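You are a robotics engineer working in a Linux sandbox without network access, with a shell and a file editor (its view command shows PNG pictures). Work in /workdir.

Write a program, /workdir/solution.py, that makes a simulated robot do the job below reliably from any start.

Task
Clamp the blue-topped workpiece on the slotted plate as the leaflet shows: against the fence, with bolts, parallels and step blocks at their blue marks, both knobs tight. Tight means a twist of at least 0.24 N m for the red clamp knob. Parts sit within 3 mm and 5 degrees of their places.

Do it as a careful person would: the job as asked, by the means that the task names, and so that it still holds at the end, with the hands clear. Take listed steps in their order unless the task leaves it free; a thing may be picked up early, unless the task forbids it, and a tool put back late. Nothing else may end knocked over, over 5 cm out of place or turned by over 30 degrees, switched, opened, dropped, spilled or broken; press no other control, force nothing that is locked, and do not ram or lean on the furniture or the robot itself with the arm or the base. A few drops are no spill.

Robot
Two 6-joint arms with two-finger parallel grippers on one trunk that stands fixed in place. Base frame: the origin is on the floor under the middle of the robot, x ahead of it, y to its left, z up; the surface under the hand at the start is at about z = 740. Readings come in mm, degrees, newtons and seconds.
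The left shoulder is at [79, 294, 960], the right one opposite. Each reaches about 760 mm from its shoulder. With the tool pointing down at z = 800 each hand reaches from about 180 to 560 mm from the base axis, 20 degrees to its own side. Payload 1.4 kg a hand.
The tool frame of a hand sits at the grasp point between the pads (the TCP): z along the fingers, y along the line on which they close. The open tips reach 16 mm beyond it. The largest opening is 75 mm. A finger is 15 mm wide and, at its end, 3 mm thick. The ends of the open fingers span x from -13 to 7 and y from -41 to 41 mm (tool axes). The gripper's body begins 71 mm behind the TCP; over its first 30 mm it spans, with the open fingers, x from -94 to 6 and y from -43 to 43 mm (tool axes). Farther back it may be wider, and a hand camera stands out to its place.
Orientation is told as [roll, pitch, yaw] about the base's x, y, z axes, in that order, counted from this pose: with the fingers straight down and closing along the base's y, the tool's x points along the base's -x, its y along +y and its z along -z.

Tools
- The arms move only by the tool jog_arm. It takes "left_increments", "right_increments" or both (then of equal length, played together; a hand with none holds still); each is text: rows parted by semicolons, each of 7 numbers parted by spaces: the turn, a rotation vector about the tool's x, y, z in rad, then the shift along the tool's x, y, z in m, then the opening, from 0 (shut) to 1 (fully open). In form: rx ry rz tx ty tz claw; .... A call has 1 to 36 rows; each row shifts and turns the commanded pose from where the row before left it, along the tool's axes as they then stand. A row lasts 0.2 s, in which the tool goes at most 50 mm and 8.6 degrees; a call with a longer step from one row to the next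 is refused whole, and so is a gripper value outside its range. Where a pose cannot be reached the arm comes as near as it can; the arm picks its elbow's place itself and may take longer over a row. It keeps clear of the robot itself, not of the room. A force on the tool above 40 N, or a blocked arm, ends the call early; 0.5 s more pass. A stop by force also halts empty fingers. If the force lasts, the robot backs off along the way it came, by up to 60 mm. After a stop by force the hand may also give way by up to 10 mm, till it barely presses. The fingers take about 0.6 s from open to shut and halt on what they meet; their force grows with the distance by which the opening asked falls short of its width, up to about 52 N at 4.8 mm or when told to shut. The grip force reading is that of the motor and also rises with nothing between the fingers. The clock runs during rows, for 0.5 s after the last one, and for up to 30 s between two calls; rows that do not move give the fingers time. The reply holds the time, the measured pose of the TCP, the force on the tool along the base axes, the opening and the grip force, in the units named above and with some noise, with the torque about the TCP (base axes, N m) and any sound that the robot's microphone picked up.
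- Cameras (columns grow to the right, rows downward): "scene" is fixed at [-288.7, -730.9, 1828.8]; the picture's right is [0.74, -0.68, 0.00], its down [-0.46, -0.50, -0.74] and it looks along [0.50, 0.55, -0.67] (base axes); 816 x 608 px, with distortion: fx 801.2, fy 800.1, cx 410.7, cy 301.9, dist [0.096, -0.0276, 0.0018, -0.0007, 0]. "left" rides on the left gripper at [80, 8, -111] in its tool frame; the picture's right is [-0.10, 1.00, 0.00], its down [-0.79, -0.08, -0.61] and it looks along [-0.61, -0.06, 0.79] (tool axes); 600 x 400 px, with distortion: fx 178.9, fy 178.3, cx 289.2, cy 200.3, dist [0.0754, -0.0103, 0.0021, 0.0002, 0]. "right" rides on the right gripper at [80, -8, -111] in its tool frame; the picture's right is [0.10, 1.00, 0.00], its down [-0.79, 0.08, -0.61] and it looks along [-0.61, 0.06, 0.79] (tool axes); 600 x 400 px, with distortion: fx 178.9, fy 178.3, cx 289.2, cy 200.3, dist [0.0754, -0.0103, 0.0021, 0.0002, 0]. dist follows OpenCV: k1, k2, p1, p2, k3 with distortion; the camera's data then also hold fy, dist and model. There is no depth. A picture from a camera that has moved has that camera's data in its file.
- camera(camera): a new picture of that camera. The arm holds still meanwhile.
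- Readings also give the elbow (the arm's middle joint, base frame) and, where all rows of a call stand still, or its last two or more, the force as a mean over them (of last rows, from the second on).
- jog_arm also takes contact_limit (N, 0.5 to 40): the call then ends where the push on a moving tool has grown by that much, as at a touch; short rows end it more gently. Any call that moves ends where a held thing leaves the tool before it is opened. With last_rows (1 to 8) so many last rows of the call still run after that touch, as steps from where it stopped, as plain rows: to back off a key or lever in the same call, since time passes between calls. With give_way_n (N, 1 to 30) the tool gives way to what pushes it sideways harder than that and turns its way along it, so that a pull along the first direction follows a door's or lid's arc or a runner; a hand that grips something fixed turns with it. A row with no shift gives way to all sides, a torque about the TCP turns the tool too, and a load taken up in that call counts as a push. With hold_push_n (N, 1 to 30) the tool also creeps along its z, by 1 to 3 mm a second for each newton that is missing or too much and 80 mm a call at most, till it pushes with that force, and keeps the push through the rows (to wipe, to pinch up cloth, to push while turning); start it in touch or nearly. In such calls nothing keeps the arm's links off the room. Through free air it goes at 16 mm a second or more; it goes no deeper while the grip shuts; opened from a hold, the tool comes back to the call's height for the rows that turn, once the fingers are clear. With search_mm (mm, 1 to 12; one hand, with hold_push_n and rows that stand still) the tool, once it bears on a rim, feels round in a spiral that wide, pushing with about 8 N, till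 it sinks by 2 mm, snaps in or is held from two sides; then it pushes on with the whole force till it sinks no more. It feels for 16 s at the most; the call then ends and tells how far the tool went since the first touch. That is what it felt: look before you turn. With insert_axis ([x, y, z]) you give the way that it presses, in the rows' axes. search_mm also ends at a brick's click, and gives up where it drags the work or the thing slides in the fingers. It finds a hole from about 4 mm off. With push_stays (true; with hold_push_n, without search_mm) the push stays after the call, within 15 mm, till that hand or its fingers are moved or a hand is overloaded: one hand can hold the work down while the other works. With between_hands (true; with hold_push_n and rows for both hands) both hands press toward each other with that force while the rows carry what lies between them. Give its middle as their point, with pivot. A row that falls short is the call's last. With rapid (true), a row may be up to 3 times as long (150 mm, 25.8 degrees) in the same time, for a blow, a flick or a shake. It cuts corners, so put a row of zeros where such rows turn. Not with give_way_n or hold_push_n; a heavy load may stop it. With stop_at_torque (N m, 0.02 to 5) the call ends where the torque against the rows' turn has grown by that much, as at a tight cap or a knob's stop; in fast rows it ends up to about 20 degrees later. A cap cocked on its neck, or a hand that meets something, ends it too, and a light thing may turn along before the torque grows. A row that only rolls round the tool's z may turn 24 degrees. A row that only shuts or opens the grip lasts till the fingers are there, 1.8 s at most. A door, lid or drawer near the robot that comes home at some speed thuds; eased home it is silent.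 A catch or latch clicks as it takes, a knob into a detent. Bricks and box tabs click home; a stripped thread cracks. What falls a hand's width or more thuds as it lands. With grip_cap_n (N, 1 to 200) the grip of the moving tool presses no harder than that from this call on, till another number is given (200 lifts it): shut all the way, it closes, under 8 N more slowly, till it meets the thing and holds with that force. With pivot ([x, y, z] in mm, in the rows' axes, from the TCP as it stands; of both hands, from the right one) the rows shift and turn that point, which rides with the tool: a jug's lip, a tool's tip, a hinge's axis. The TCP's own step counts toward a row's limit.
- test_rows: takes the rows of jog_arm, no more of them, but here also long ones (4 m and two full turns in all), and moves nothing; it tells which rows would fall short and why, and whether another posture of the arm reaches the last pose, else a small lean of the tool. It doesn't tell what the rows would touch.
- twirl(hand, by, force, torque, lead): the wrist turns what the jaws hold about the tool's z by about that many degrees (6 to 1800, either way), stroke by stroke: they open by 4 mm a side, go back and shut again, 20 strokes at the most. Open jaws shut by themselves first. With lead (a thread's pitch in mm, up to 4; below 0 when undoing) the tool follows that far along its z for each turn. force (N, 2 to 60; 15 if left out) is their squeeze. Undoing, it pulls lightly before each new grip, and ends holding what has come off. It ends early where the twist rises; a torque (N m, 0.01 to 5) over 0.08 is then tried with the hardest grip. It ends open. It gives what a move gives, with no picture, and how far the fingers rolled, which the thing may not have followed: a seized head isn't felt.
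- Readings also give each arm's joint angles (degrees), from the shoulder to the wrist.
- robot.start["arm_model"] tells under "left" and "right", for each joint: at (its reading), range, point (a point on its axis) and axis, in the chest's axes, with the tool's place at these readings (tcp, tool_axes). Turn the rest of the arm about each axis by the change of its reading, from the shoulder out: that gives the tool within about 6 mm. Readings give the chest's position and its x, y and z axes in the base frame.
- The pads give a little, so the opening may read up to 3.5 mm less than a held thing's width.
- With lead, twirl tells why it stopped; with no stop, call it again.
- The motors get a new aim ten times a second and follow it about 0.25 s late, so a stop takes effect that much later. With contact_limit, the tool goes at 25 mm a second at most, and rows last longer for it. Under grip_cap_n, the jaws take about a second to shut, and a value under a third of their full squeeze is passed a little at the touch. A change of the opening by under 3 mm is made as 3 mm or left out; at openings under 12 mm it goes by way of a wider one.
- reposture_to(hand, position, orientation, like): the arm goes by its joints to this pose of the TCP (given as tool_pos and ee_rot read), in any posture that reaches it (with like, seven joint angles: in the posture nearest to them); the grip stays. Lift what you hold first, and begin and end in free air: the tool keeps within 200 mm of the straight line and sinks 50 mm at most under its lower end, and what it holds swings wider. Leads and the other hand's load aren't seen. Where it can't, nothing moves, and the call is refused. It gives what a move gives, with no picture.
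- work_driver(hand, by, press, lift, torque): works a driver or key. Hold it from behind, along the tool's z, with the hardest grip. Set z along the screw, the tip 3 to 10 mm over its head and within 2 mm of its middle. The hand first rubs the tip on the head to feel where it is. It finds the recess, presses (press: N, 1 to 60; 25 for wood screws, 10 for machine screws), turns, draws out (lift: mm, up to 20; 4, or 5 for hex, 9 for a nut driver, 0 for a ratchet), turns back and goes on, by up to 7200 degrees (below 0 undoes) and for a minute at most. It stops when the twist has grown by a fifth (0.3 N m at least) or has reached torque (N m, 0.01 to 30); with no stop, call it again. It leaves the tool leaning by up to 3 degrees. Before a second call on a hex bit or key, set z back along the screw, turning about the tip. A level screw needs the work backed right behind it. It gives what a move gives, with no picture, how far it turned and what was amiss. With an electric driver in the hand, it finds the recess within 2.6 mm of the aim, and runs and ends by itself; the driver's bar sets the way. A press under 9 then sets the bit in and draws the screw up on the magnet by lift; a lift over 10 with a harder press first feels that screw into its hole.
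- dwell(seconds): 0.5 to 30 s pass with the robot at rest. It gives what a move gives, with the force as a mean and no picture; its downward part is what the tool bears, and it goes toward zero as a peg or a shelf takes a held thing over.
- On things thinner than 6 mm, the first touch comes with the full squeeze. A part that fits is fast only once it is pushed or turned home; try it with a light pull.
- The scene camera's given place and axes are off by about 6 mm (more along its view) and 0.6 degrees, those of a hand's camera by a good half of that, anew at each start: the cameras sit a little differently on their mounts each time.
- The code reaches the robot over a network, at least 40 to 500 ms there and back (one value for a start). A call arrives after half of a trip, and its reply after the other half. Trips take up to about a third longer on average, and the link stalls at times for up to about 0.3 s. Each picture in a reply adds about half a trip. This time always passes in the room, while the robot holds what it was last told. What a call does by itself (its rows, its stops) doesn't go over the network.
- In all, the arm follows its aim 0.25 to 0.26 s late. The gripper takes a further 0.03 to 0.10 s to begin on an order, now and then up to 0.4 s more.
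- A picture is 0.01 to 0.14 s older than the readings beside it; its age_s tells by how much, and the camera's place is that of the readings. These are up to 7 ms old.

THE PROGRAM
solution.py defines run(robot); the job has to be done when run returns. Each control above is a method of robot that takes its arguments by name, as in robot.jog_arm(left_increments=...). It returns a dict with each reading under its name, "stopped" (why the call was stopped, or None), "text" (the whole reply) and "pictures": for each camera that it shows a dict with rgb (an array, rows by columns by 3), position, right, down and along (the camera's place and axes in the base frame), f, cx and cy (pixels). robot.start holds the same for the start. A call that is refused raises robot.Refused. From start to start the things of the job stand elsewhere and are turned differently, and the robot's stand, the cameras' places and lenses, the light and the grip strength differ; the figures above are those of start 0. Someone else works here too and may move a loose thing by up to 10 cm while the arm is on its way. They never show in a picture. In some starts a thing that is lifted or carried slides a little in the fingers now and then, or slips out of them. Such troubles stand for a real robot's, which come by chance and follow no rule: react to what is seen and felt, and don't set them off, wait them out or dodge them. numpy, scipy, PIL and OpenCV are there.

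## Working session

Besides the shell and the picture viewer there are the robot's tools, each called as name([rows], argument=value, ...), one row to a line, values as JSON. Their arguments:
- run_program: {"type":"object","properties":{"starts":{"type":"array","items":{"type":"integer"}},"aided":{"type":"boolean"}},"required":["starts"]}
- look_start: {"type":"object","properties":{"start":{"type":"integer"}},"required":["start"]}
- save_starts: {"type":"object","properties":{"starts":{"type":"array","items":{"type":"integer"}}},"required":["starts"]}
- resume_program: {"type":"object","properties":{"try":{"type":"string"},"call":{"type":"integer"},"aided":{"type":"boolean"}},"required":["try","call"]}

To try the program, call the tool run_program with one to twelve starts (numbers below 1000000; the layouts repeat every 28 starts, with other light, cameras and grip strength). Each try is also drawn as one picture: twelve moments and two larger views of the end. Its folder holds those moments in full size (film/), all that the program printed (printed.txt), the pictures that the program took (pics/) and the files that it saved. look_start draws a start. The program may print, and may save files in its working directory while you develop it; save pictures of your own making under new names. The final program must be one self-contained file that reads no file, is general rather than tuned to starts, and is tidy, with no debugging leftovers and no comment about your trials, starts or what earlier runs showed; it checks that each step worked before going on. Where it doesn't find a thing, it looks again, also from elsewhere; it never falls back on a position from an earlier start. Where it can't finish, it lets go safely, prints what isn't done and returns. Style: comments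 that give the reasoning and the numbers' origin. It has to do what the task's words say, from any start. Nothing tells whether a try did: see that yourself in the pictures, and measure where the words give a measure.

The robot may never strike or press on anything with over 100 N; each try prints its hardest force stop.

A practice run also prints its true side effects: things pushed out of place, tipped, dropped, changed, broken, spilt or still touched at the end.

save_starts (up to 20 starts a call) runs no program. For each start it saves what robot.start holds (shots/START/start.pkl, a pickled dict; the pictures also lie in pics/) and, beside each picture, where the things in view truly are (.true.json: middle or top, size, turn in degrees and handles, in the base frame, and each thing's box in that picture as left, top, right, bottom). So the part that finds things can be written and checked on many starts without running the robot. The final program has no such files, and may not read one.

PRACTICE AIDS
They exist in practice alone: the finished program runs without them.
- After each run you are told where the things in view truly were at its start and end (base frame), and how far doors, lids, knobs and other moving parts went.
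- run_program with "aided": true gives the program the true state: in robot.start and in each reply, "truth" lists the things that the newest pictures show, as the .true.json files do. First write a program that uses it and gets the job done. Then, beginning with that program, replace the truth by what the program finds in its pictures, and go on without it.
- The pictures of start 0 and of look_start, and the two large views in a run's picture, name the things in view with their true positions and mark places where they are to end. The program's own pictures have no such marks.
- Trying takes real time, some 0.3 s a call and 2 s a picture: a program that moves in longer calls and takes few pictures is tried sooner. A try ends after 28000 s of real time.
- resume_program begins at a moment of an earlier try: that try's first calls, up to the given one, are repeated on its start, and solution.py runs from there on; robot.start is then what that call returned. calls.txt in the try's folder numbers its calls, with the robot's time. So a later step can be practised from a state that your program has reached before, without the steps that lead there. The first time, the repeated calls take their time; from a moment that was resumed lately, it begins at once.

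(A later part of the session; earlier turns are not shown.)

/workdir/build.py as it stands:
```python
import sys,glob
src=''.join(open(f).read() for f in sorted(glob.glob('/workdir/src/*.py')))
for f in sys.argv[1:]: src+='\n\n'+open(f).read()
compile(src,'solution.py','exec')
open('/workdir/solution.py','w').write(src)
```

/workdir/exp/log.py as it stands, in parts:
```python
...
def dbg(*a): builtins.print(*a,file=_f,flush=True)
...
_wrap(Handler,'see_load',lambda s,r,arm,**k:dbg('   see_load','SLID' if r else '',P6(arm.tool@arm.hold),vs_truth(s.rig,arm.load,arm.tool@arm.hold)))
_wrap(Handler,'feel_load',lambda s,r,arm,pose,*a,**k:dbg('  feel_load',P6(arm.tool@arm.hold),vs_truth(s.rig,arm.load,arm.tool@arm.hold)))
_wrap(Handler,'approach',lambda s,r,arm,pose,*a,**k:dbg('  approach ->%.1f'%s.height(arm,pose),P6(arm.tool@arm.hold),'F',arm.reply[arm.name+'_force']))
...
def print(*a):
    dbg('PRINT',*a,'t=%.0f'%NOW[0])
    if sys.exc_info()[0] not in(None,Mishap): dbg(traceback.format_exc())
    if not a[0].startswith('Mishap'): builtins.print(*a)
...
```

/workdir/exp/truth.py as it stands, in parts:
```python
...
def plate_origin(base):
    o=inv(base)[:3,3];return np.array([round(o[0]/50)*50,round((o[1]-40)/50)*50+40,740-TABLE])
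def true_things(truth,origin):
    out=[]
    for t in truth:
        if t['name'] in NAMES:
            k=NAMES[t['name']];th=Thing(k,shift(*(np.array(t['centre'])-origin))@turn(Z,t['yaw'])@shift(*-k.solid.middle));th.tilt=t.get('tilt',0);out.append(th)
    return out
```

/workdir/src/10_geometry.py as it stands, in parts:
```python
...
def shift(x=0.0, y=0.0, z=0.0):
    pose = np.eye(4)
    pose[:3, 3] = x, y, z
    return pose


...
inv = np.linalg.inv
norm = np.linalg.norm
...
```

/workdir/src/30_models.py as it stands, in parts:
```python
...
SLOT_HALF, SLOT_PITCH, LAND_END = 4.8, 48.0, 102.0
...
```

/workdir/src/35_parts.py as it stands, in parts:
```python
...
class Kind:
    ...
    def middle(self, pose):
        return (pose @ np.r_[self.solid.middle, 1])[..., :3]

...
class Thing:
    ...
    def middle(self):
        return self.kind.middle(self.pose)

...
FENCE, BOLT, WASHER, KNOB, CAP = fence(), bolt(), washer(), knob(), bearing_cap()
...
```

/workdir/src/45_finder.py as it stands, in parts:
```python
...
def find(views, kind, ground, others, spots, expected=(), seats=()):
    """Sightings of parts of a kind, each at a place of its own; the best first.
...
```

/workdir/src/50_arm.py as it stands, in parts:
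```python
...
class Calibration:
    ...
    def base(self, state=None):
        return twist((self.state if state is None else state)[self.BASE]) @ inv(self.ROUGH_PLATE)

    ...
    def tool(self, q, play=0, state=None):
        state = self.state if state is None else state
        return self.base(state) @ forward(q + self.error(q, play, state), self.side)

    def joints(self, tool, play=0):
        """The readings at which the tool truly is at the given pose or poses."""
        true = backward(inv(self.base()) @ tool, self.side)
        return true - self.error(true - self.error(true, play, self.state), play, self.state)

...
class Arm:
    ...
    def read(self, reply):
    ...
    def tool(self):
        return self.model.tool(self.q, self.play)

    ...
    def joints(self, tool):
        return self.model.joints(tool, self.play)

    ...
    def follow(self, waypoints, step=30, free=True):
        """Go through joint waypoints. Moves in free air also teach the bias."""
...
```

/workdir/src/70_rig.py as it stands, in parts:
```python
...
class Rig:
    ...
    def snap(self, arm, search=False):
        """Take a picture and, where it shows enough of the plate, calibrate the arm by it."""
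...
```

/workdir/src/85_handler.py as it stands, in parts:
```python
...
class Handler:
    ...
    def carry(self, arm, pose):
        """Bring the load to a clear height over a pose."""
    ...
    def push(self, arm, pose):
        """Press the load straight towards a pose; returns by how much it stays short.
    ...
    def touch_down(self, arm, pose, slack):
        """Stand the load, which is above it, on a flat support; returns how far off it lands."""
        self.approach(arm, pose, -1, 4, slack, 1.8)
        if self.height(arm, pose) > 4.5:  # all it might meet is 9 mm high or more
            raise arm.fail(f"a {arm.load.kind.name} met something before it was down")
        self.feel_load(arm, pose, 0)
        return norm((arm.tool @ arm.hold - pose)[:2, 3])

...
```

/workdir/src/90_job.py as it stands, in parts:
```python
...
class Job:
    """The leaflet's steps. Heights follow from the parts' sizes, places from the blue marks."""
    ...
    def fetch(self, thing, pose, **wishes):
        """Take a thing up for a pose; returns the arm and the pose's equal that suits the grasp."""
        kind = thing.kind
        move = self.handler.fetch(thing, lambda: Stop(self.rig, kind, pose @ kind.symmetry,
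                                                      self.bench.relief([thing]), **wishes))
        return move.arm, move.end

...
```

```bash
cd /workdir && awk '/STEP bolt 1/{f=1} /DONE bolt -1/{f=0} f' runs/039_start68/dbg.txt | grep -E "pick|touch_down|push short|PRINT|STEP|DONE" | cut -c1-200 | head -90
```

```text
STEP bolt 1
 pick bolt right cost 2.1 w 8 tilt 22 q [ 2. 62. 55. 41. 92. -2.] hold [   8.    0.   36. -115. -115.   23.] to (0.0 43.0 -13.5 yaw 90.0 tilt 0.0)
  push short [2.3 1.9 3.3] (-2.3 -119.9 -10.8 yaw 89.8 tilt 0.6)
  touch_down off 0.6 (-0.6 -114.6 -13.5 yaw 90.1 tilt 0.2) aim (0.0 -114.8 -13.5 yaw 90.0 tilt 0.0)
  push short [-0.4 10.3 -2.7] (0.4 -111.3 -12.8 yaw 89.3 tilt 1.5)
  push short [-0.5 -2.6 -1. ] (0.5 -116.4 -12.5 yaw 90.4 tilt 0.3)
  touch_down off 0.2 (-0.1 -114.7 -13.4 yaw 90.4 tilt 0.4) aim (0.0 -114.8 -13.5 yaw 90.0 tilt 0.0)
  push short [-0.3 10.  -2.6] (0.3 -111.0 -12.9 yaw 89.4 tilt 1.4)
  push short [-0.1 -3.  -0.7] (0.1 -116.0 -12.8 yaw 90.2 tilt 0.3)
  touch_down off 0.9 (1.6 -114.6 -13.4 yaw 89.9 tilt 0.2) aim (0.7 -114.8 -13.5 yaw 90.0 tilt 0.0)
  push short [-2.  10.6 -2.9] (2.7 -111.6 -12.6 yaw 88.9 tilt 1.7)
  push short [-0.9 -2.8 -2.7] (0.9 -116.2 -10.8 yaw 90.1 tilt 0.5)
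  touch_down off 1.0 (0.2 -114.4 -13.4 yaw 89.9 tilt 0.3) aim (-0.7 -114.8 -13.5 yaw 90.0 tilt 0.0)
  push short [-1.9 10.4 -2.7] (1.2 -111.4 -12.8 yaw 89.3 tilt 1.3)
  push short [ 0.1 -2.9 -0.4] (-0.1 -116.1 -13.1 yaw 90.4 tilt 0.2)
  touch_down off 1.6 (2.9 -114.3 -13.4 yaw 89.7 tilt 0.3) aim (1.4 -114.8 -13.5 yaw 90.0 tilt 0.0)
  push short [-1.2 10.9 -2.5] (2.6 -111.9 -13.0 yaw 89.0 tilt 1.1)
  push short [-0.4 -2.4 -0.5] (0.4 -116.6 -13.0 yaw 90.3 tilt 0.5)
  touch_down off 2.4 (0.9 -114.1 -13.3 yaw 89.5 tilt 0.7) aim (-1.4 -114.8 -13.5 yaw 90.0 tilt 0.0)
  push short [-2.7 10.9 -2.9] (1.3 -111.9 -12.6 yaw 89.2 tilt 1.7)
  push short [-1.1 -3.4 -1. ] (1.1 -115.6 -12.5 yaw 90.2 tilt 0.4)
PRINT Mishap: a bolt would not enter the slot. t=242
 pick bolt right cost 2.0 w 8 tilt 22 q [ 45.  39. 101.  20.  98.  15.] hold [   8.    0.   36. -115. -115.   23.] to (0.0 43.0 -13.5 yaw 90.0 tilt 0.0)
  push short [-0.3  0.4 -0.1] (0.3 -118.4 -7.4 yaw 89.9 tilt 0.2)
  touch_down off 1.2 (-1.1 -114.4 -13.3 yaw 90.5 tilt 1.1) aim (0.0 -114.8 -13.5 yaw 90.0 tilt 0.0)
  push short [-0.6 10.4 -2.7] (0.6 -111.4 -12.8 yaw 89.6 tilt 1.2)
  push short [-1.1 -4.2 -0.5] (1.1 -114.8 -13.0 yaw 90.6 tilt 0.2)
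  touch_down off 2.0 (1.9 -114.2 -13.4 yaw 90.4 tilt 0.6) aim (0.0 -114.8 -13.5 yaw 90.0 tilt 0.0)
  push short [-2.4 11.1 -2.6] (2.4 -112.1 -12.9 yaw 89.3 tilt 1.1)
  push short [ 0.9 -3.1 -0.5] (-0.9 -115.9 -13.0 yaw 90.4 tilt 0.1)
  touch_down off 1.0 (1.6 -114.5 -13.4 yaw 90.0 tilt 0.4) aim (0.7 -114.8 -13.5 yaw 90.0 tilt 0.0)
  push short [-2.7 11.  -2.5] (3.4 -112.0 -13.0 yaw 89.3 tilt 1.4)
  push short [-1.6 -3.5 -0.2] (1.6 -115.5 -13.3 yaw 90.2 tilt 0.4)
  touch_down off 0.6 (-0.1 -114.7 -13.4 yaw 89.6 tilt 0.4) aim (-0.7 -114.8 -13.5 yaw 90.0 tilt 0.0)
  push short [-0.8 10.3 -2.7] (0.1 -111.3 -12.8 yaw 89.3 tilt 1.1)
  push short [ 1.  -2.8 -0.2] (-1.0 -116.2 -13.3 yaw 90.5 tilt 0.2)
  touch_down off 1.6 (2.8 -114.0 -13.5 yaw 90.6 tilt 0.1) aim (1.4 -114.8 -13.5 yaw 90.0 tilt 0.0)
  push short [-3.1 10.8 -2.7] (4.5 -111.8 -12.8 yaw 89.1 tilt 1.0)
  push short [-1.5 -3.1 -0.1] (1.5 -115.9 -13.4 yaw 90.1 tilt 0.2)
  touch_down off 0.9 (-0.6 -114.5 -13.4 yaw 89.7 tilt 0.6) aim (-1.4 -114.8 -13.5 yaw 90.0 tilt 0.0)
  push short [-2.  10.7 -2.6] (0.6 -111.7 -12.9 yaw 89.1 tilt 1.2)
  push short [-0.4 -1.1 -0.1] (0.4 -117.9 -13.4 yaw 90.2 tilt 0.1)
PRINT Mishap: a bolt would not enter the slot. t=382
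 pick bolt right cost 2.0 w 8 tilt 22 q [ 42.  39. 101.  20.  83. -22.] hold [   8.    0.   36. -115. -115.   23.] to (0.0 43.0 -13.5 yaw 90.0 tilt 0.0)
  push short [ 0.6 -0.5  0.8] (-0.6 -117.5 -8.3 yaw 90.0 tilt 0.4)
  touch_down off 2.1 (-2.0 -115.5 -13.4 yaw 90.2 tilt 0.4) aim (0.0 -114.8 -13.5 yaw 90.0 tilt 0.0)
  push short [ 0.   9.5 -2.5] (-0.0 -110.5 -13.0 yaw 89.3 tilt 1.2)
  push short [ 0.9 -3.3 -0.1] (-0.9 -115.7 -13.4 yaw 90.5 tilt 0.0)
  touch_down off 1.0 (0.9 -114.4 -13.4 yaw 90.1 tilt 0.2) aim (0.0 -114.8 -13.5 yaw 90.0 tilt 0.0)
  push short [-2.7 10.8 -2.4] (2.7 -111.8 -13.1 yaw 89.0 tilt 1.3)
  push short [-1.7 -3.3 -1.3] (1.7 -115.7 -12.2 yaw 90.4 tilt 0.2)
  touch_down off 1.1 (1.6 -114.3 -13.4 yaw 90.6 tilt 0.4) aim (0.7 -114.8 -13.5 yaw 90.0 tilt 0.0)
  push short [-2.3 10.6 -2.5] (3.0 -111.6 -13.0 yaw 89.2 tilt 1.4)
  push short [-0.7 -4.4  0.4] (0.7 -114.6 -13.9 yaw 90.5 tilt 0.1)
  touch_down off 1.6 (0.8 -114.5 -13.5 yaw 89.9 tilt 0.2) aim (-0.7 -114.8 -13.5 yaw 90.0 tilt 0.0)
  push short [-3.  10.8 -2.8] (2.3 -111.8 -12.7 yaw 89.0 tilt 1.2)
  push short [-0.5 -2.8  0.3] (0.5 -116.2 -13.8 yaw 90.3 tilt 0.2)
  touch_down off 1.2 (2.5 -114.5 -13.4 yaw 89.8 tilt 0.5) aim (1.4 -114.8 -13.5 yaw 90.0 tilt 0.0)
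  push short [-2.1 11.  -2.8] (3.5 -112.0 -12.7 yaw 89.2 tilt 1.6)
  push short [ 0.7 -3.2  0.5] (-0.7 -115.8 -14.0 yaw 90.2 tilt 0.1)
  touch_down off 0.9 (-0.8 -114.2 -13.4 yaw 89.3 tilt 0.4) aim (-1.4 -114.8 -13.5 yaw 90.0 tilt 0.0)
  push short [-1.3  9.6 -2.6] (-0.1 -110.6 -12.9 yaw 89.1 tilt 1.4)
  push short [ 1.2 -3.   0.2] (-1.2 -116.0 -13.7 yaw 90.2 tilt 0.4)
PRINT Mishap: a bolt would not enter the slot. t=514
 pick bolt right cost 2.0 w 8 tilt 22 q [ 45.  39. 101.  20.  97.  14.] hold [   8.    0.   36. -115. -115.   23.] to (0.0 43.0 -13.5 yaw 90.0 tilt 0.0)
  push short [0.8 2.8 1.2] (-0.8 -120.8 -8.7 yaw 89.7 tilt 0.1)
  touch_down off 1.1 (-1.1 -114.7 -13.4 yaw 90.8 tilt 0.2) aim (0.0 -114.8 -13.5 yaw 90.0 tilt 0.0)
  push short [-0.1  9.9 -2.6] (0.1 -110.9 -12.9 yaw 89.4 tilt 1.5)
  push short [-0.1 -3.5 -0. ] (0.1 -115.5 -13.5 yaw 90.4 tilt 0.2)
  touch_down off 1.6 (1.5 -114.4 -13.5 yaw 90.7 tilt 0.1) aim (0.0 -114.8 -13.5 yaw 90.0 tilt 0.0)
  push short [-2.4 10.9 -2.6] (2.4 -111.9 -12.9 yaw 89.1 tilt 1.2)
  push short [ 0.4 -3.2 -1.5] (-0.4 -115.8 -12.0 yaw 90.3 tilt 0.5)
  touch_down off 1.1 (1.7 -114.4 -13.5 yaw 90.8 tilt 0.1) aim (0.7 -114.8 -13.5 yaw 90.0 tilt 0.0)
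  push short [-2.6 10.8 -2.8] (3.3 -111.8 -12.7 yaw 89.3 tilt 1.5)
  push short [-0.3 -3.2 -1.6] (0.3 -115.8 -11.9 yaw 90.1 tilt 0.3)
  touch_down off 1.2 (0.4 -114.3 -13.5 yaw 90.1 tilt 0.2) aim (-0.7 -114.8 -13.5 yaw 90.0 tilt 0.0)
  push short [-3.  10.7 -2.7] (2.3 -111.7 -12.8 yaw 89.0 tilt 1.4)
  push short [-0.9 -3.5 -1. ] (0.9 -115.5 -12.5 yaw 90.4 tilt 0.4)
  touch_down off 1.6 (3.0 -114.4 -13.4 yaw 89.5 tilt 0.4) aim (1.4 -114.8 -13.5 yaw 90.0 tilt 0.0)
  push short [-3.  10.7 -2.8] (4.4 -111.7 -12.7 yaw 89.1 tilt 1.8)
  push short [-0.8 -2.9 -0.8] (0.8 -116.1 -12.7 yaw 90.0 tilt 0.3)
  touch_down off 2.2 (0.6 -113.9 -13.4 yaw 90.5 tilt 0.4) aim (-1.4 -114.8 -13.5 yaw 90.0 tilt 0.0)
  push short [-2.3 10.3 -2.5] (0.9 -111.3 -13.0 yaw 89.5 tilt 1.5)
  push short [ 0.4 -2.7  0.6] (-0.4 -116.3 -14.1 yaw 90.4 tilt 0.4)
PRINT Mishap: a bolt would not enter the slot. t=661
 pick bolt right cost 2.0 w 8 tilt 22 q [ 44.  39. 100.  20.  96.  11.] hold [   8.    0.   36. -115. -115.   23.] to (0.0 43.0 -13.5 yaw 90.0 tilt 0.0)
  push short [0.4 1.7 1.7] (-0.4 -119.7 -9.2 yaw 89.9 tilt 0.3)
  touch_down off 0.9 (-0.9 -114.5 -13.3 yaw 91.1 tilt 0.9) aim (0.0 -114.8 -13.5 yaw 90.0 tilt 0.0)
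  push short [-0.4 10.4 -2.5] (0.4 -111.4 -13.0 yaw 89.7 tilt 1.3)
  push short [ 0.7 -3.5  0.7] (-0.7 -115.5 -14.2 yaw 90.7 tilt 0.1)
```

```bash
cd /workdir && awk '/STEP bolt 1/{f=1} /DONE bolt -1/{f=0} f' runs/039_start68/dbg.txt | grep -E "feel_load|PRINT|STEP|DONE|push short \[ *-?[0-9.]+ +[0-9]" | sed -E 's/feel_load //; s/push short//' | awk '{ if ($0 ~ /err/) printf "%s", $0; else print $0}' | cut -c1-150 | grep -E "err|PRINT"; grep -n "def bolt" -A12 src/35_parts.py; sed -n 1,40p exp/truth.py
```

```text
  (-0.6 -114.6 -13.5 yaw 90.1 tilt 0.2) err [ 0.3 -0.6  0.5] yaw -1   [-0.4 10.3 -2.7] (0.4 -111.3 -12.8 yaw 89.3 tilt 1.5)
  (-0.1 -114.7 -13.4 yaw 90.4 tilt 0.4) err [-1.  -0.9  0.6] yaw -1   [-0.3 10.  -2.6] (0.3 -111.0 -12.9 yaw 89.4 tilt 1.4)
  (1.6 -114.6 -13.4 yaw 89.9 tilt 0.2) err [-0.3 -0.8  0.6] yaw -0   [-2.  10.6 -2.9] (2.7 -111.6 -12.6 yaw 88.9 tilt 1.7)
  (0.2 -114.4 -13.4 yaw 89.9 tilt 0.3) err [-0.6 -0.5  0.6] yaw -0   [-1.9 10.4 -2.7] (1.2 -111.4 -12.8 yaw 89.3 tilt 1.3)
  (2.9 -114.3 -13.4 yaw 89.7 tilt 0.3) err [-0.  -0.5  0.6] yaw -0   [-1.2 10.9 -2.5] (2.6 -111.9 -13.0 yaw 89.0 tilt 1.1)
  (0.9 -114.1 -13.3 yaw 89.5 tilt 0.7) err [-0.4 -0.4  0.7] yaw -1 T1   [-2.7 10.9 -2.9] (1.3 -111.9 -12.6 yaw 89.2 tilt 1.7)
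PRINT Mishap: a bolt would not enter the slot. t=242
  (-1.1 -114.4 -13.3 yaw 90.5 tilt 1.1) err [-0.7 -1.   0.7] yaw -3 T1   [-0.6 10.4 -2.7] (0.6 -111.4 -12.8 yaw 89.6 tilt 1.2)
  (1.9 -114.2 -13.4 yaw 90.4 tilt 0.6) err [-0.3 -0.6  0.6] yaw -3 T1   [-2.4 11.1 -2.6] (2.4 -112.1 -12.9 yaw 89.3 tilt 1.1)
  (1.6 -114.5 -13.4 yaw 90.0 tilt 0.4) err [-0.2 -0.7  0.6] yaw -3 T1   [-2.7 11.  -2.5] (3.4 -112.0 -13.0 yaw 89.3 tilt 1.4)
  (-0.1 -114.7 -13.4 yaw 89.6 tilt 0.4) err [-0.1 -0.9  0.6] yaw -2   [-0.8 10.3 -2.7] (0.1 -111.3 -12.8 yaw 89.3 tilt 1.1)
  (2.8 -114.0 -13.5 yaw 90.6 tilt 0.1) err [-0.2 -0.1  0.5] yaw -2   [-3.1 10.8 -2.7] (4.5 -111.8 -12.8 yaw 89.1 tilt 1.0)
  (-0.6 -114.5 -13.4 yaw 89.7 tilt 0.6) err [-0.4 -0.9  0.6] yaw -2 T1   [-2.  10.7 -2.6] (0.6 -111.7 -12.9 yaw 89.1 tilt 1.2)
PRINT Mishap: a bolt would not enter the slot. t=382
  (-2.0 -115.5 -13.4 yaw 90.2 tilt 0.4) err [ 0.2 -0.7  0.6] yaw -1   [ 0.   9.5 -2.5] (-0.0 -110.5 -13.0 yaw 89.3 tilt 1.2)
  (0.9 -114.4 -13.4 yaw 90.1 tilt 0.2) err [-0.2 -0.5  0.6] yaw 0   [-2.7 10.8 -2.4] (2.7 -111.8 -13.1 yaw 89.0 tilt 1.3)
  (1.6 -114.3 -13.4 yaw 90.6 tilt 0.4) err [-0.3 -0.6  0.6] yaw -0   [-2.3 10.6 -2.5] (3.0 -111.6 -13.0 yaw 89.2 tilt 1.4)
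  (0.8 -114.5 -13.5 yaw 89.9 tilt 0.2) err [-0.2 -0.6  0.5] yaw -0   [-3.  10.8 -2.8] (2.3 -111.8 -12.7 yaw 89.0 tilt 1.2)
  (2.5 -114.5 -13.4 yaw 89.8 tilt 0.5) err [-0.1 -0.6  0.6] yaw -0 T1   [-2.1 11.  -2.8] (3.5 -112.0 -12.7 yaw 89.2 tilt 1.6)
  (-0.8 -114.2 -13.4 yaw 89.3 tilt 0.4) err [ 0.2 -0.5  0.6] yaw -1 T1   [-1.3  9.6 -2.6] (-0.1 -110.6 -12.9 yaw 89.1 tilt 1.4)
PRINT Mishap: a bolt would not enter the slot. t=514
  (-1.1 -114.7 -13.4 yaw 90.8 tilt 0.2) err [ 0.  -0.6  0.6] yaw -1   [-0.1  9.9 -2.6] (0.1 -110.9 -12.9 yaw 89.4 tilt 1.5)
  (1.5 -114.4 -13.5 yaw 90.7 tilt 0.1) err [ 0.5 -0.4  0.5] yaw -1   [-2.4 10.9 -2.6] (2.4 -111.9 -12.9 yaw 89.1 tilt 1.2)
  (1.7 -114.4 -13.5 yaw 90.8 tilt 0.1) err [-0.2 -0.4  0.5] yaw -1   [-2.6 10.8 -2.8] (3.3 -111.8 -12.7 yaw 89.3 tilt 1.5)
  (0.4 -114.3 -13.5 yaw 90.1 tilt 0.2) err [-0.6 -0.5  0.5] yaw -1   [-3.  10.7 -2.7] (2.3 -111.7 -12.8 yaw 89.0 tilt 1.4)
  (3.0 -114.4 -13.4 yaw 89.5 tilt 0.4) err [ 0.2 -0.6  0.6] yaw -2 T1   [-3.  10.7 -2.8] (4.4 -111.7 -12.7 yaw 89.1 tilt 1.8)
  (0.6 -113.9 -13.4 yaw 90.5 tilt 0.4) err [-0.5 -0.2  0.6] yaw -2   [-2.3 10.3 -2.5] (0.9 -111.3 -13.0 yaw 89.5 tilt 1.5)
PRINT Mishap: a bolt would not enter the slot. t=661
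  (-0.9 -114.5 -13.3 yaw 91.1 tilt 0.9) err [ 0.3 -0.1  0.7] yaw -1 T1   [-0.4 10.4 -2.5] (0.4 -111.4 -13.0 yaw 89.7 tilt 1.3)
  (2.3 -114.4 -13.4 yaw 90.1 tilt 0.3) err [ 0.2 -0.5  0.6] yaw 0   [-3.9 11.1 -2.6] (3.9 -112.1 -12.9 yaw 89.4 tilt 1.6)
  (0.1 -115.1 -13.4 yaw 90.3 tilt 0.7) err [-0.4 -0.1  0.6] yaw -1 T1   [-3.3 11.1 -2.9] (4.0 -112.1 -12.6 yaw 89.3 tilt 1.5)
  (1.3 -114.2 -13.4 yaw 90.2 tilt 0.4) err [ 0.1 -0.4  0.6] yaw 0   [-1.5 10.1 -2.2] (0.8 -111.1 -13.3 yaw 89.4 tilt 1.2)
  (2.7 -114.5 -13.5 yaw 90.3 tilt 0.1) err [-0.3 -0.5  0.5] yaw -1 T1   [-3.2 10.7 -2.6] (4.6 -111.7 -12.9 yaw 89.3 tilt 1.5)
  (0.2 -114.4 -13.4 yaw 89.9 tilt 0.3) err [ 0.1 -0.6  0.6] yaw -0   [-3.  11.  -2.9] (1.6 -112.0 -12.6 yaw 89.2 tilt 1.7)
PRINT Mishap: a bolt would not enter the slot. t=817
  (-2.4 -114.7 -13.4 yaw 90.2 tilt 0.4) err [-0.1 -0.8  0.6] yaw -1   [ 0.3  5.1 -2.7] (-0.3 -106.1 -12.8 yaw 89.8 tilt 0.4)
  (0.8 -113.6 -13.4 yaw 90.6 tilt 0.3) err [ 1.6 -0.4  0.6] yaw 1 T2   [-0.1 10.1 -2.6] (0.1 -111.1 -12.9 yaw 89.7 tilt 1.4)
  (0.5 -114.5 -13.5 yaw 89.9 tilt 0.1) err [ 1.4 -0.5  0.5] yaw 1 T2   [-0.1  9.4 -2.7] (0.1 -110.4 -12.8 yaw 89.6 tilt 1.1)
  (1.1 -114.7 -13.5 yaw 90.2 tilt 0.2) err [ 1.2 -0.6  0.5] yaw 1 T2   [-2.2 10.8 -2.8] (2.9 -111.8 -12.7 yaw 89.1 tilt 1.4)
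  (0.3 -114.6 -13.5 yaw 90.2 tilt 0.3) err [ 1.4 -0.8  0.5] yaw 1 T2   [-2.  10.9 -2.9] (1.3 -111.9 -12.6 yaw 89.4 tilt 1.5)
  (2.3 -115.1 -13.4 yaw 89.4 tilt 0.3) err [ 1.3 -0.3  0.6] yaw 0 T2   [-2.4 11.6 -2.8] (3.8 -112.6 -12.7 yaw 88.9 tilt 1.4)
  (-0.1 -114.3 -13.5 yaw 90.0 tilt 0.2) err [ 0.9 -0.5  0.5] yaw 1 T2   [-1.7 10.2 -2.6] (0.3 -111.2 -12.9 yaw 89.4 tilt 1.3)
PRINT Mishap: a bolt would not enter the slot. t=1057
  (-3.2 -115.5 -13.4 yaw -91.4 tilt 0.6) err [-0.9 -0.7  0.6] yaw 4 T3   [-0.   9.2 -2.6] (0.0 -110.2 -12.9 yaw -90.8 tilt 1.1)
  (0.7 -114.2 -13.4 yaw -90.5 tilt 0.4) err [-1.1 -0.3  0.6] yaw 4 T2   [-2.7 10.2 -2.3] (2.7 -111.2 -13.2 yaw -90.8 tilt 1.3)
  (1.7 -114.3 -13.4 yaw -90.2 tilt 0.3) err [-1.1 -0.3  0.6] yaw 3 T2   [-2.1 10.4 -2.8] (2.8 -111.4 -12.7 yaw -90.9 tilt 1.0)
  (-0.9 -114.7 -13.4 yaw -89.8 tilt 0.7) err [-1.5 -0.9  0.6] yaw 2 T3   [-2.9 10.6 -2.8] (2.2 -111.6 -12.7 yaw -90.5 tilt 1.2)
  (1.9 -114.5 -13.5 yaw -90.1 tilt 0.3) err [-0.9 -0.6  0.5] yaw 2 T2   [-2.6 10.6 -2.6] (4.0 -111.6 -12.9 yaw -90.8 tilt 1.1)
  (0.0 -113.8 -13.4 yaw -90.6 tilt 0.7) err [-1.  -0.3  0.6] yaw 1 T2   [-1.2  5.5 -2.5] (-0.2 -106.5 -13.0 yaw -90.6 tilt 0.8)
PRINT Mishap: a bolt sticks in the slot. t=1218
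200:def bolt():
201-    head = box(-11, 11, -8.5, 8.5, 0, 5.5)
202-    shank = np.vstack([rod(4, 5.5, 77, sides=12), circle(3, 78, sides=12)])
203-    thread = Marks(1.5).add(circle(4.1, 48, sides=12), WHITE, closed=True)
204-    return Kind("bolt", Solid(head, shank, marks=thread), black, [head, rod(4, 5.5, 48)], turns(2),
205-                [turn(X, 93.6), turn(Y, 95.6)],
206-                [Pinch(frame, 8, (-3, 3, 15, 72)) for frame in turns(8)[:4]], [rod(4, 48, 78)])
207-
208-
209-def washer():
210-    hole = Marks(1.5).add(circle(4.5, 4), closed=True).add(circle(4.5, 0), closed=True)
211-    over = shift(z=4) @ turn(X, 180)
212-    return Kind("washer", Solid(rod(11, 0, 4, sides=24), marks=hole), bright_steel, None,
NAMES={'blue-topped workpiece':WORKPIECE,'short parallel':PARALLEL,'tall step block':BLOCK,'strap clamp':STRAP,'stop fence':FENCE,'slot bolt':BOLT,'thick washer':WASHER,'red clamp knob':KNOB}
def plate_origin(base):
    o=inv(base)[:3,3];return np.array([round(o[0]/50)*50,round((o[1]-40)/50)*50+40,740-TABLE])
def true_things(truth,origin):
    out=[]
    for t in truth:
        if t['name'] in NAMES:
            k=NAMES[t['name']];th=Thing(k,shift(*(np.array(t['centre'])-origin))@turn(Z,t['yaw'])@shift(*-k.solid.middle));th.tilt=t.get('tilt',0);out.append(th)
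    return out
```

```bash
cd /workdir && cat > t_ent.py <<'E'
import re,sys,glob
for run in sorted(sum((glob.glob('runs/%s*'%r) for r in sys.argv[1:]),[])):
    txt=open(run+'/dbg.txt').read()
    if 'STEP bolt 1' not in txt: continue
    txt=txt[txt.index('STEP bolt 1'):];txt=txt[:txt.find('STEP fence')];out=[];L=txt.split('\n')
    for i,l in enumerate(L):
        if 'touch_down' in l and 'aim (' in l and '-114.8' in l:
            e=re.search(r'feel_load \(([-\d.]+).*err \[ *([-\d.]+)',L[i-1]);m=re.search(r'push short \[ *([-\d.]+) +([-\d.]+)',L[i+1])
            if m: out.append('%s:%s'%('%.1f'%(float(e.group(1))-float(e.group(2))) if e else '?',m.group(2)))
        elif l.startswith('PRINT'): out.append(l.split('a bolt ')[-1][:8].upper())
        elif l.startswith('DONE'): out.append('|')
    print(run[5:],' '.join(out)[:200])
E
python t_ent.py 033 035 039
```

```text
033_start16 0.2:10.2 0.1:10.1 1.0:10.7 -1.3:1.9 | -1.1:1.6 |
033_start2 0.1:10.2 0.0:11.1 1.9:11.5 -0.2:10.3 1.8:11.2 -0.2:11.5 WOULD NO -0.9:6.9 PRINT MI | -1.0:10.3 1.2:11.5 0.9:11.7 -1.2:10.2 1.9:12. -1.0:6.2 |
033_start20 -3.0:5. | 1.0:2.7 |
033_start21 1.1:2.3 | -0.9:2.6 |
033_start24 0.1:2.8 | 0.1:2.7 |
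033_start26 0.2:2.7 | -0.7:0.4 |
033_start4 0.0:9.9 0.8:10.9 1.9:10.8 0.8:10.9 1.9:10.7 -1.2:10.8 WOULD NO -0.8:3. | -1.0:4.1 |
033_start6 0.1:10.7 -1.1:8.3 | -0.7:3.4 |
035_start26 0.2:0.8 | 0.2:0.5 |
035_start29 1.2:11.6 0.9:11.2 1.9:11.5 1.0:11.6 4.1:11.4 1.1:11. WOULD NO -1.8:1.4 STICKS I | -0.3:3. |
035_start36 1.2:10.4 0.0:10.7 1.2:10.8 0.1:2.5 | -0.9:8.1 |
035_start38 3.4:12.1 0.0:11.3 0.7:10.1 0.0:10.1 2.0:11.4 -0.8:-0.3 | 1.2:1.8 |
035_start39 -2.8:6.5 | -2.8:10.7 0.1:6.9 |
035_start41 0.5:1.2 | -0.9:2.1 |
035_start42 0.1:2.9 | 1.2:11.7 0.3:11.5 0.0:12.4 -0.9:12. MET SOME -1.2:1.2 |
035_start43 -0.7:1.3 | -1.9:1.4 |
035_start45 0.3:3.5 | -0.9:4.8 |
035_start50 -2.1:3.3 | -1.9:5.1 |
035_start55 1.5:3.4 | 2.3:9.5 -0.8:3.3 |
039_start58 DOES NOT -0.5:5.8 | -1.1:10.7 0.9:10. 2.0:11.3 0.9:11.5 2.8:11. -1.2:0.8 |
039_start59 -1.1:8. STICKS I | 0.1:1.2 |
039_start60 6.5:10.5 2.1:10.8 2.9:10.7 0.8:10. 4.2:10.6 2.3:10.4 WOULD NO -0.7:3.7 | -0.8:6.3 STICKS I |
039_start61 1.6:10. 0.1:9. 1.2:9.8 0.0:3.6 | -0.7:9. STICKS I IS NOT W IS NOT W IS NOT W IS NOT W IS NOT W IS NOT W IS NOT W IS NOT W IS NOT W COULD NO PRINT NO
039_start62 0.6:11. 0.2:9. -0.1:2. | -0.8:4.6 |
039_start65 2.2:10.4 0.1:9.4 1.1:8.5 | -1.8:2.5 |
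039_start68 -0.9:10.3 0.9:10. 1.9:10.6 0.8:10.4 2.9:10.9 1.3:10.9 WOULD NO -0.4:10.4 2.2:11.1 1.8:11. 0.0:10.3 3.0:10.8 -0.2:10.7 WOULD NO -2.2:9.5 1.1:10.8 1.9:10.6 1.0:10.8 2.6:11. -1.0:9.6 WOULD NO -1.1:9.9 1.
039_start72 1.2:11.4 1.2:11.4 0.9:11.4 -0.2:11. 3.2:11.7 -1.0:11.2 WOULD NO 0.0:1.8 | -2.1:6.5 |
039_start74 0.4:3.2 | -0.7:5.3 |
039_start76 1.1:9.4 -0.2:8.3 | -3.1:3.6 |
039_start81 -4.1:1.8 | -4.1:11.3 16.1:11. 16.0:11.3 13.1:11.1 18.0:11.4 13.0:11.2 WOULD NO -2.9:6.7 |
039_start82 1.5:5. | -0.6:2.5 |
```

```bash
cd /workdir && for r in 039_start59 039_start60 039_start68; do echo == $r; grep -B9 -A3 "PRINT Mishap: a bolt sticks" runs/$r/dbg.txt | grep -vE "^     (load|sight)|^    snap" | cut -c1-190; done; sed -n 1,48p src/30_models.py | head -5; grep -n "LAND_END\|SLOT_FLOOR" src/30_models.py | head; cat ql.py
```

```text
== 039_start59
   see_load  (2.8 -113.3 -9.0 yaw -90.2 tilt 0.8) err [ 1.3 -1.5 -2. ] yaw 1 T2
     settle 0 [-0.64 -0.4  -0.16 -0.02  0.08  0.19] ()
  approach ->-1.7 (-0.6 -115.3 -15.2 yaw -90.2 tilt 0.2) F [-4.6, -2.3, 1.2]
  feel_load (-1.4 -115.3 -13.5 yaw -90.2 tilt 0.2) err [-0.3 -2.2 -0.5] yaw 1 T3
  touch_down off 1.5 (-1.4 -115.3 -13.5 yaw -90.2 tilt 0.2) aim (0.0 -114.8 -13.5 yaw -90.0 tilt 0.0)
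  push short [-0.3  8.  -2.2] (0.3 -109.0 -13.3 yaw -90.3 tilt 1.0)
     grip 20.0 -> 20.4
PRINT Mishap: a bolt sticks in the slot. t=181
  review bolt (-0.8 -103.4 -13.5 yaw -89.8 tilt 0.0) err [0.2 0.5 0.5] yaw 1
== 039_start60
   see_load  (1.0 -114.0 -11.0 yaw 89.6 tilt 0.9) err [ 0.6 -0.4  0. ] yaw -1 T2
     settle 0 [ 0.67  0.46  1.78 -0.29  0.1   0.38] ()
  approach ->1.1 (0.5 -113.4 -12.4 yaw 89.9 tilt 0.4) F [-2.3, -1.8, 2.5]
  feel_load (-0.6 -115.1 -13.4 yaw 89.5 tilt 0.4) err [ 0.2 -0.2  0.6] yaw -1 T1
  touch_down off 0.7 (-0.6 -115.1 -13.4 yaw 89.5 tilt 0.4) aim (0.0 -114.8 -13.5 yaw 90.0 tilt 0.0)
  push short [-0.8  6.3 -4.4] (0.8 -107.3 -11.1 yaw 89.6 tilt 0.8)
     grip 20.0 -> 20.4
PRINT Mishap: a bolt sticks in the slot. t=472
  review bolt (0.1 -91.6 -13.6 yaw 90.1 tilt 0.1) err [ 0.1 -0.6  0.4] yaw -3
== 039_start68
   see_load  (1.8 -113.9 -8.1 yaw -90.3 tilt 0.8) err [-0.6 -0.3 -0.1] yaw 3 T2
     settle 4 [ 0.62 -0.42  0.08 -0.58 -0.22  0.12] ()
  approach ->-0.2 (-0.8 -114.3 -13.7 yaw -90.0 tilt 0.6) F [-5.4, -1.4, 1.9]
  feel_load (0.0 -113.8 -13.4 yaw -90.6 tilt 0.7) err [-1.  -0.3  0.6] yaw 1 T2
  touch_down off 1.7 (0.0 -113.8 -13.4 yaw -90.6 tilt 0.7) aim (-1.4 -114.8 -13.5 yaw -90.0 tilt 0.0)
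  push short [-1.2  5.5 -2.5] (-0.2 -106.5 -13.0 yaw -90.6 tilt 0.8)
     grip 20.0 -> 20.4
  !! send right [-2.09 -0.55  0.06  0.95  4.23 -1.67] [19.2  50.9  74.53 40.54 93.32 10.89] [] [-5.1, -8.0, -0.2] t=1218
PRINT Mishap: a bolt sticks in the slot. t=1218
  review bolt (-0.4 -100.2 -13.5 yaw -89.5 tilt 0.3) err [ 0.5 -0.4  0.5] yaw 1


# ---------------------------------------------------------------- the hand
# Tool frame. The finger's outline was triangulated from the hand camera at several openings;
# the body's box is the one in the robot's description, with 4 mm to spare.
65:SLOT_HALF, SLOT_PITCH, LAND_END = 4.8, 48.0, 102.0
68:SLOT_FLOOR = -13.5
73:    s, p, e, x, y, w = SLOT_HALF, SLOT_PITCH, LAND_END, RIM_X, RIM_Y, RIM_WIDTH
# ql.py run t0 t1 : fingertip position (approx, by the nearest snap's calibration), joint lag, force, torque
from dev import *
L=pickle.load(open(f'/workdir/runs/{sys.argv[1]}/log.pkl','rb'));Q=L['q']
T=[float(l.split()[1]) for l in open(f'/workdir/runs/{sys.argv[1]}/calls.txt')]
for r in Q[(Q[:,0]>=float(sys.argv[2]))&(Q[:,0]<=float(sys.argv[3]))]:
    side=int(r[1]);s=min((s for s in L['snaps'] if (s['name']=='left')==(side>0)),key=lambda s:abs(s['q']-r[8:14]).max()+abs(T[min(s['call'],len(T))-1]-r[0])/50)
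    m=Calibration(side);m.state[:6]=untwist(s['base']@m.ROUGH_PLATE);m.state[6:12]=backward(inv(s['base'])@s['tool'],side)-s['q']-m.error(s['q'],0,m.state*np.r_[np.ones(6),np.zeros(6),np.ones(21)])
    t=m.tool(r[8:14]);c=m.tool(r[2:8])
    print('%.0f'%r[0],'tip',(t@[0,0,16,1])[:3].round(1),'lag',(r[2:8]-r[8:14]).round(1),'F',r[14:17].round(0),'T',r[17:20],'w %.1f f %.0f'%tuple(r[20:22]))
```

```bash
cd /workdir && cat > exp/sweep.py <<'E'
def _enter(self, thing, goal):
    handler, way = self.handler, -LAND_END - 11 - goal[Y, 3]
    arm, pose = self.fetch(thing, goal, tilt=30, closing=Y, moves=[shift(y=y) for y in np.linspace(way - 5, 0, 5)[:-1]])
    mouth = shift(y=way) @ pose
    handler.carry(arm, shift(y=-5) @ mouth)
    handler.push(arm, shift(0, -5, 6) @ mouth)
    for A,P,D in ((6,7,2),(9,7,2),(9,11,2),(7,9,0.5)):
      res=[]
      for x0 in (-2.5,2.5,-1.2,1.2,0):
        handler.touch_down(arm, shift(x0, -1.8) @ mouth, 0.6)
        x=(arm.tool@arm.hold)[0,3]
        tools=np.array([shift(a,b,-D)@mouth@inv(arm.hold) for a,b in((x0,P),(-A,P),(A,P),(-A/2,P),(0,P+3),(0,14))])
        arm.follow(arm.joints(tools),2,False)
        self.rig.snap(arm)
        T=min((t for t in true_things(TRUTH['last'],plate_origin(arm.model.base())) if t.kind is BOLT),key=lambda t:norm(t.middle-[0,-113,25]))
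        res.append('%.1f>%.1f(true %d,%d T%d)'%(x,(arm.tool@arm.hold-mouth)[1,3],T.middle[0],T.middle[1]+113,T.tilt))
        for back in (6,10,14,18):
            handler.push(arm, shift(y=-back) @ mouth)
            if (arm.tool@arm.hold-mouth)[1,3]<-2: break
      dbg('RES',A,P,D,*res)
    raise RuntimeError('dev stop')
Job.enter_slot=_enter
Job.report=lambda s:None
E
python build.py exp/truth.py exp/log.py exp/sweep.py
```

```text
(no output)
```

run_program(starts=[68,60,58,76], aided=true)

```text
start 68: the program ran to its end; ended at 508 s after 367 calls; force stops 0; side effects: none; picture: runs/040_start68/film.png
truly, at the start (base frame, mm): stop fence middle [568.0, -364.0, 755.0], turned -96.0 degrees; blue-topped workpiece middle [362.0, 229.0, 750.0], turned -157.0 degrees; slot bolt middle [610.0, -288.0, 787.0], turned -90.0 degrees; short parallel middle [398.0, 135.0, 748.0], turned 131.0 degrees; tall step block middle [623.0, -26.0, 762.0], turned 97.0 degrees; strap clamp middle [500.0, 152.0, 745.0], turned 169.0 degrees; thick washer middle [460.0, -288.0, 759.0], turned -90.0 degrees; slot bolt middle [610.0, -356.0, 787.0], turned -90.0 degrees; short parallel middle [621.0, 98.0, 748.0], turned -75.0 degrees; tall step block middle [674.0, 197.0, 762.0], turned 140.0 degrees; strap clamp middle [602.0, 207.0, 745.0], turned -94.0 degrees; thick washer middle [460.0, -356.0, 759.0], turned -90.0 degrees; red clamp knob middle [402.0, -221.0, 750.0], turned -112.0 degrees; red clamp knob middle [362.0, -462.0, 750.0], turned 50.0 degrees; float bowl middle [260.0, 615.0, 766.0], turned 0.0 degrees; red sealing washer middle [330.0, 615.0, 758.0], turned 0.0 degrees
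truly, at the end (base frame, mm): stop fence middle [568.0, -364.0, 755.0], turned -96.0 degrees; blue-topped workpiece middle [362.0, 229.0, 750.0], turned -157.0 degrees; slot bolt middle [376.0, 5.0, 779.0], turned -60.0 degrees; short parallel middle [398.0, 135.0, 748.0], turned 131.0 degrees; tall step block middle [623.0, -26.0, 762.0], turned 97.0 degrees; strap clamp middle [500.0, 152.0, 745.0], turned 169.0 degrees; thick washer middle [460.0, -288.0, 759.0], turned -90.0 degrees; slot bolt middle [610.0, -356.0, 787.0], turned -90.0 degrees; short parallel middle [621.0, 98.0, 748.0], turned -75.0 degrees; tall step block middle [674.0, 197.0, 762.0], turned 140.0 degrees; strap clamp middle [602.0, 207.0, 745.0], turned -94.0 degrees; thick washer middle [460.0, -356.0, 759.0], turned -90.0 degrees; red clamp knob middle [402.0, -221.0, 750.0], turned -112.0 degrees; red clamp knob middle [362.0, -462.0, 750.0], turned 50.0 degrees; float bowl middle [260.0, 615.0, 766.0], turned 0.0 degrees; short gib strip middle [373.0, -586.0, 751.0], turned 0.0 degrees
Stopping: dev stop.

start 60: the program ran to its end; ended at 693 s after 473 calls; force stops 0; side effects: none; picture: runs/040_start60/film.png
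truly, at the start (base frame, mm): stop fence middle [506.0, -172.0, 767.0], turned 78.0 degrees; blue-topped workpiece middle [257.0, 184.0, 750.0], turned -82.0 degrees; slot bolt middle [539.0, -178.0, 787.0], turned -93.0 degrees; short parallel middle [284.0, 367.0, 748.0], turned -139.0 degrees; tall step block middle [517.0, 260.0, 762.0], turned 134.0 degrees; strap clamp middle [544.0, 348.0, 745.0], turned -100.0 degrees; thick washer middle [389.0, -170.0, 759.0], turned -93.0 degrees; slot bolt middle [535.0, -246.0, 787.0], turned -93.0 degrees; short parallel middle [481.0, 353.0, 748.0], turned 3.0 degrees; tall step block middle [701.0, 373.0, 762.0], turned -20.0 degrees; strap clamp middle [420.0, 315.0, 745.0], turned -91.0 degrees; thick washer middle [385.0, -238.0, 759.0], turned -93.0 degrees; red clamp knob middle [240.0, -55.0, 750.0], turned -57.0 degrees; red clamp knob middle [259.0, -245.0, 750.0], turned -137.0 degrees; short gib strip middle [273.0, -436.0, 751.0], turned 0.0 degrees; long gib strip middle [323.0, -448.0, 751.0], turned 0.0 degrees
truly, at the end (base frame, mm): stop fence middle [506.0, -172.0, 767.0], turned 78.0 degrees; blue-topped workpiece middle [257.0, 184.0, 750.0], turned -82.0 degrees; short parallel middle [284.0, 367.0, 748.0], turned -139.0 degrees; tall step block middle [517.0, 260.0, 762.0], turned 134.0 degrees; strap clamp middle [544.0, 348.0, 745.0], turned -100.0 degrees; thick washer middle [389.0, -170.0, 759.0], turned -93.0 degrees; slot bolt middle [535.0, -246.0, 787.0], turned -93.0 degrees; tall step block middle [701.0, 373.0, 762.0], turned -20.0 degrees; strap clamp middle [420.0, 315.0, 745.0], turned -91.0 degrees; thick washer middle [385.0, -238.0, 759.0], turned -93.0 degrees; red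 clamp knob middle [240.0, -55.0, 750.0], turned -57.0 degrees; red clamp knob middle [259.0, -245.0, 750.0], turned -137.0 degrees; short gib strip middle [273.0, -436.0, 751.0], turned 0.0 degrees; long gib strip middle [323.0, -448.0, 751.0], turned 0.0 degrees; small slotted table middle [408.0, -465.0, 753.0], turned -90.0 degrees; bearing cap middle [330.0, -305.0, 746.0], turned 0.0 degrees
Stopping: dev stop.

start 58: the program ran to its end; ended at 782 s after 548 calls; force stops 0; side effects: none; picture: runs/040_start58/film.png
truly, at the start (base frame, mm): stop fence middle [494.0, -191.0, 769.0], turned -97.0 degrees; blue-topped workpiece middle [299.0, 210.0, 750.0], turned -100.0 degrees; slot bolt middle [567.0, -158.0, 787.0], turned -74.0 degrees; short parallel middle [378.0, 260.0, 748.0], turned -23.0 degrees; tall step block middle [597.0, 235.0, 762.0], turned -172.0 degrees; strap clamp middle [489.0, 231.0, 745.0], turned 179.0 degrees; thick washer middle [422.0, -198.0, 759.0], turned -74.0 degrees; slot bolt middle [585.0, -223.0, 787.0], turned -74.0 degrees; short parallel middle [483.0, 313.0, 748.0], turned 91.0 degrees; tall step block middle [649.0, 330.0, 762.0], turned -121.0 degrees; strap clamp middle [570.0, 319.0, 745.0], turned -136.0 degrees; thick washer middle [440.0, -264.0, 759.0], turned -74.0 degrees; red clamp knob middle [339.0, -68.0, 750.0], turned 119.0 degrees; red clamp knob middle [386.0, -243.0, 758.0], turned 121.0 degrees; short gib strip middle [323.0, -486.0, 751.0], turned 0.0 degrees; long gib strip middle [373.0, -498.0, 751.0], turned 0.0 degrees
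truly, at the end (base frame, mm): stop fence middle [494.0, -191.0, 769.0], turned -97.0 degrees; slot bolt middle [327.0, -4.0, 779.0], turned -153.0 degrees; tall step block middle [597.0, 235.0, 762.0], turned -172.0 degrees; strap clamp middle [489.0, 231.0, 745.0], turned 179.0 degrees; thick washer middle [422.0, -198.0, 759.0], turned -74.0 degrees; slot bolt middle [585.0, -223.0, 787.0], turned -74.0 degrees; tall step block middle [649.0, 330.0, 762.0], turned -121.0 degrees; strap clamp middle [570.0, 319.0, 745.0], turned -136.0 degrees; thick washer middle [440.0, -264.0, 759.0], turned -74.0 degrees; red clamp knob middle [339.0, -68.0, 750.0], turned 119.0 degrees; red clamp knob middle [386.0, -243.0, 758.0], turned 121.0 degrees; short gib strip middle [323.0, -486.0, 751.0], turned 0.0 degrees; long gib strip middle [373.0, -498.0, 751.0], turned 0.0 degrees; bearing cap middle [380.0, -355.0, 746.0], turned 0.0 degrees; small slotted table middle [458.0, -515.0, 753.0], turned -90.0 degrees; bearing cap middle [475.0, -355.0, 746.0], turned 0.0 degrees
Stopping: dev stop.

start 76: the program ran to its end; ended at 656 s after 342 calls; force stops 0; side effects: none; picture: runs/040_start76/film.png
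truly, at the start (base frame, mm): stop fence middle [406.0, -446.0, 759.0], turned -12.0 degrees; blue-topped workpiece middle [204.0, 15.0, 750.0], turned 166.0 degrees; slot bolt middle [477.0, -322.0, 787.0], turned -89.0 degrees; short parallel middle [285.0, 124.0, 748.0], turned 140.0 degrees; tall step block middle [473.0, -20.0, 762.0], turned -17.0 degrees; strap clamp middle [390.0, 182.0, 745.0], turned -92.0 degrees; thick washer middle [327.0, -326.0, 759.0], turned -89.0 degrees; slot bolt middle [479.0, -390.0, 787.0], turned -89.0 degrees; short parallel middle [406.0, 124.0, 748.0], turned 93.0 degrees; tall step block middle [557.0, 180.0, 762.0], turned -92.0 degrees; strap clamp middle [500.0, 87.0, 745.0], turned -79.0 degrees; thick washer middle [329.0, -394.0, 759.0], turned -89.0 degrees; red clamp knob middle [251.0, -380.0, 758.0], turned 138.0 degrees; red clamp knob middle [277.0, -479.0, 752.0], turned -94.0 degrees; clamping kit board middle [368.0, -359.0, 752.0], turned -89.0 degrees; knurled bowl nut middle [235.0, 565.0, 755.0], turned 0.0 degrees
truly, at the end (base frame, mm): stop fence middle [406.0, -446.0, 759.0], turned -12.0 degrees; blue-topped workpiece middle [204.0, 15.0, 750.0], turned 166.0 degrees; slot bolt middle [477.0, -241.0, 779.0], turned -117.0 degrees; short parallel middle [285.0, 124.0, 748.0], turned 140.0 degrees; tall step block middle [473.0, -20.0, 762.0], turned -17.0 degrees; strap clamp middle [390.0, 182.0, 745.0], turned -92.0 degrees; thick washer middle [327.0, -326.0, 759.0], turned -89.0 degrees; slot bolt middle [479.0, -390.0, 787.0], turned -89.0 degrees; short parallel middle [406.0, 124.0, 748.0], turned 93.0 degrees; tall step block middle [557.0, 180.0, 762.0], turned -92.0 degrees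; strap clamp middle [500.0, 87.0, 745.0], turned -79.0 degrees; thick washer middle [329.0, -394.0, 759.0], turned -89.0 degrees; red clamp knob middle [251.0, -380.0, 758.0], turned 138.0 degrees; red clamp knob middle [277.0, -479.0, 752.0], turned -94.0 degrees; bearing cap middle [253.0, -495.0, 746.0], turned -11.0 degrees; knurled bowl nut middle [235.0, 565.0, 755.0], turned 0.0 degrees
Stopping: dev stop.
```

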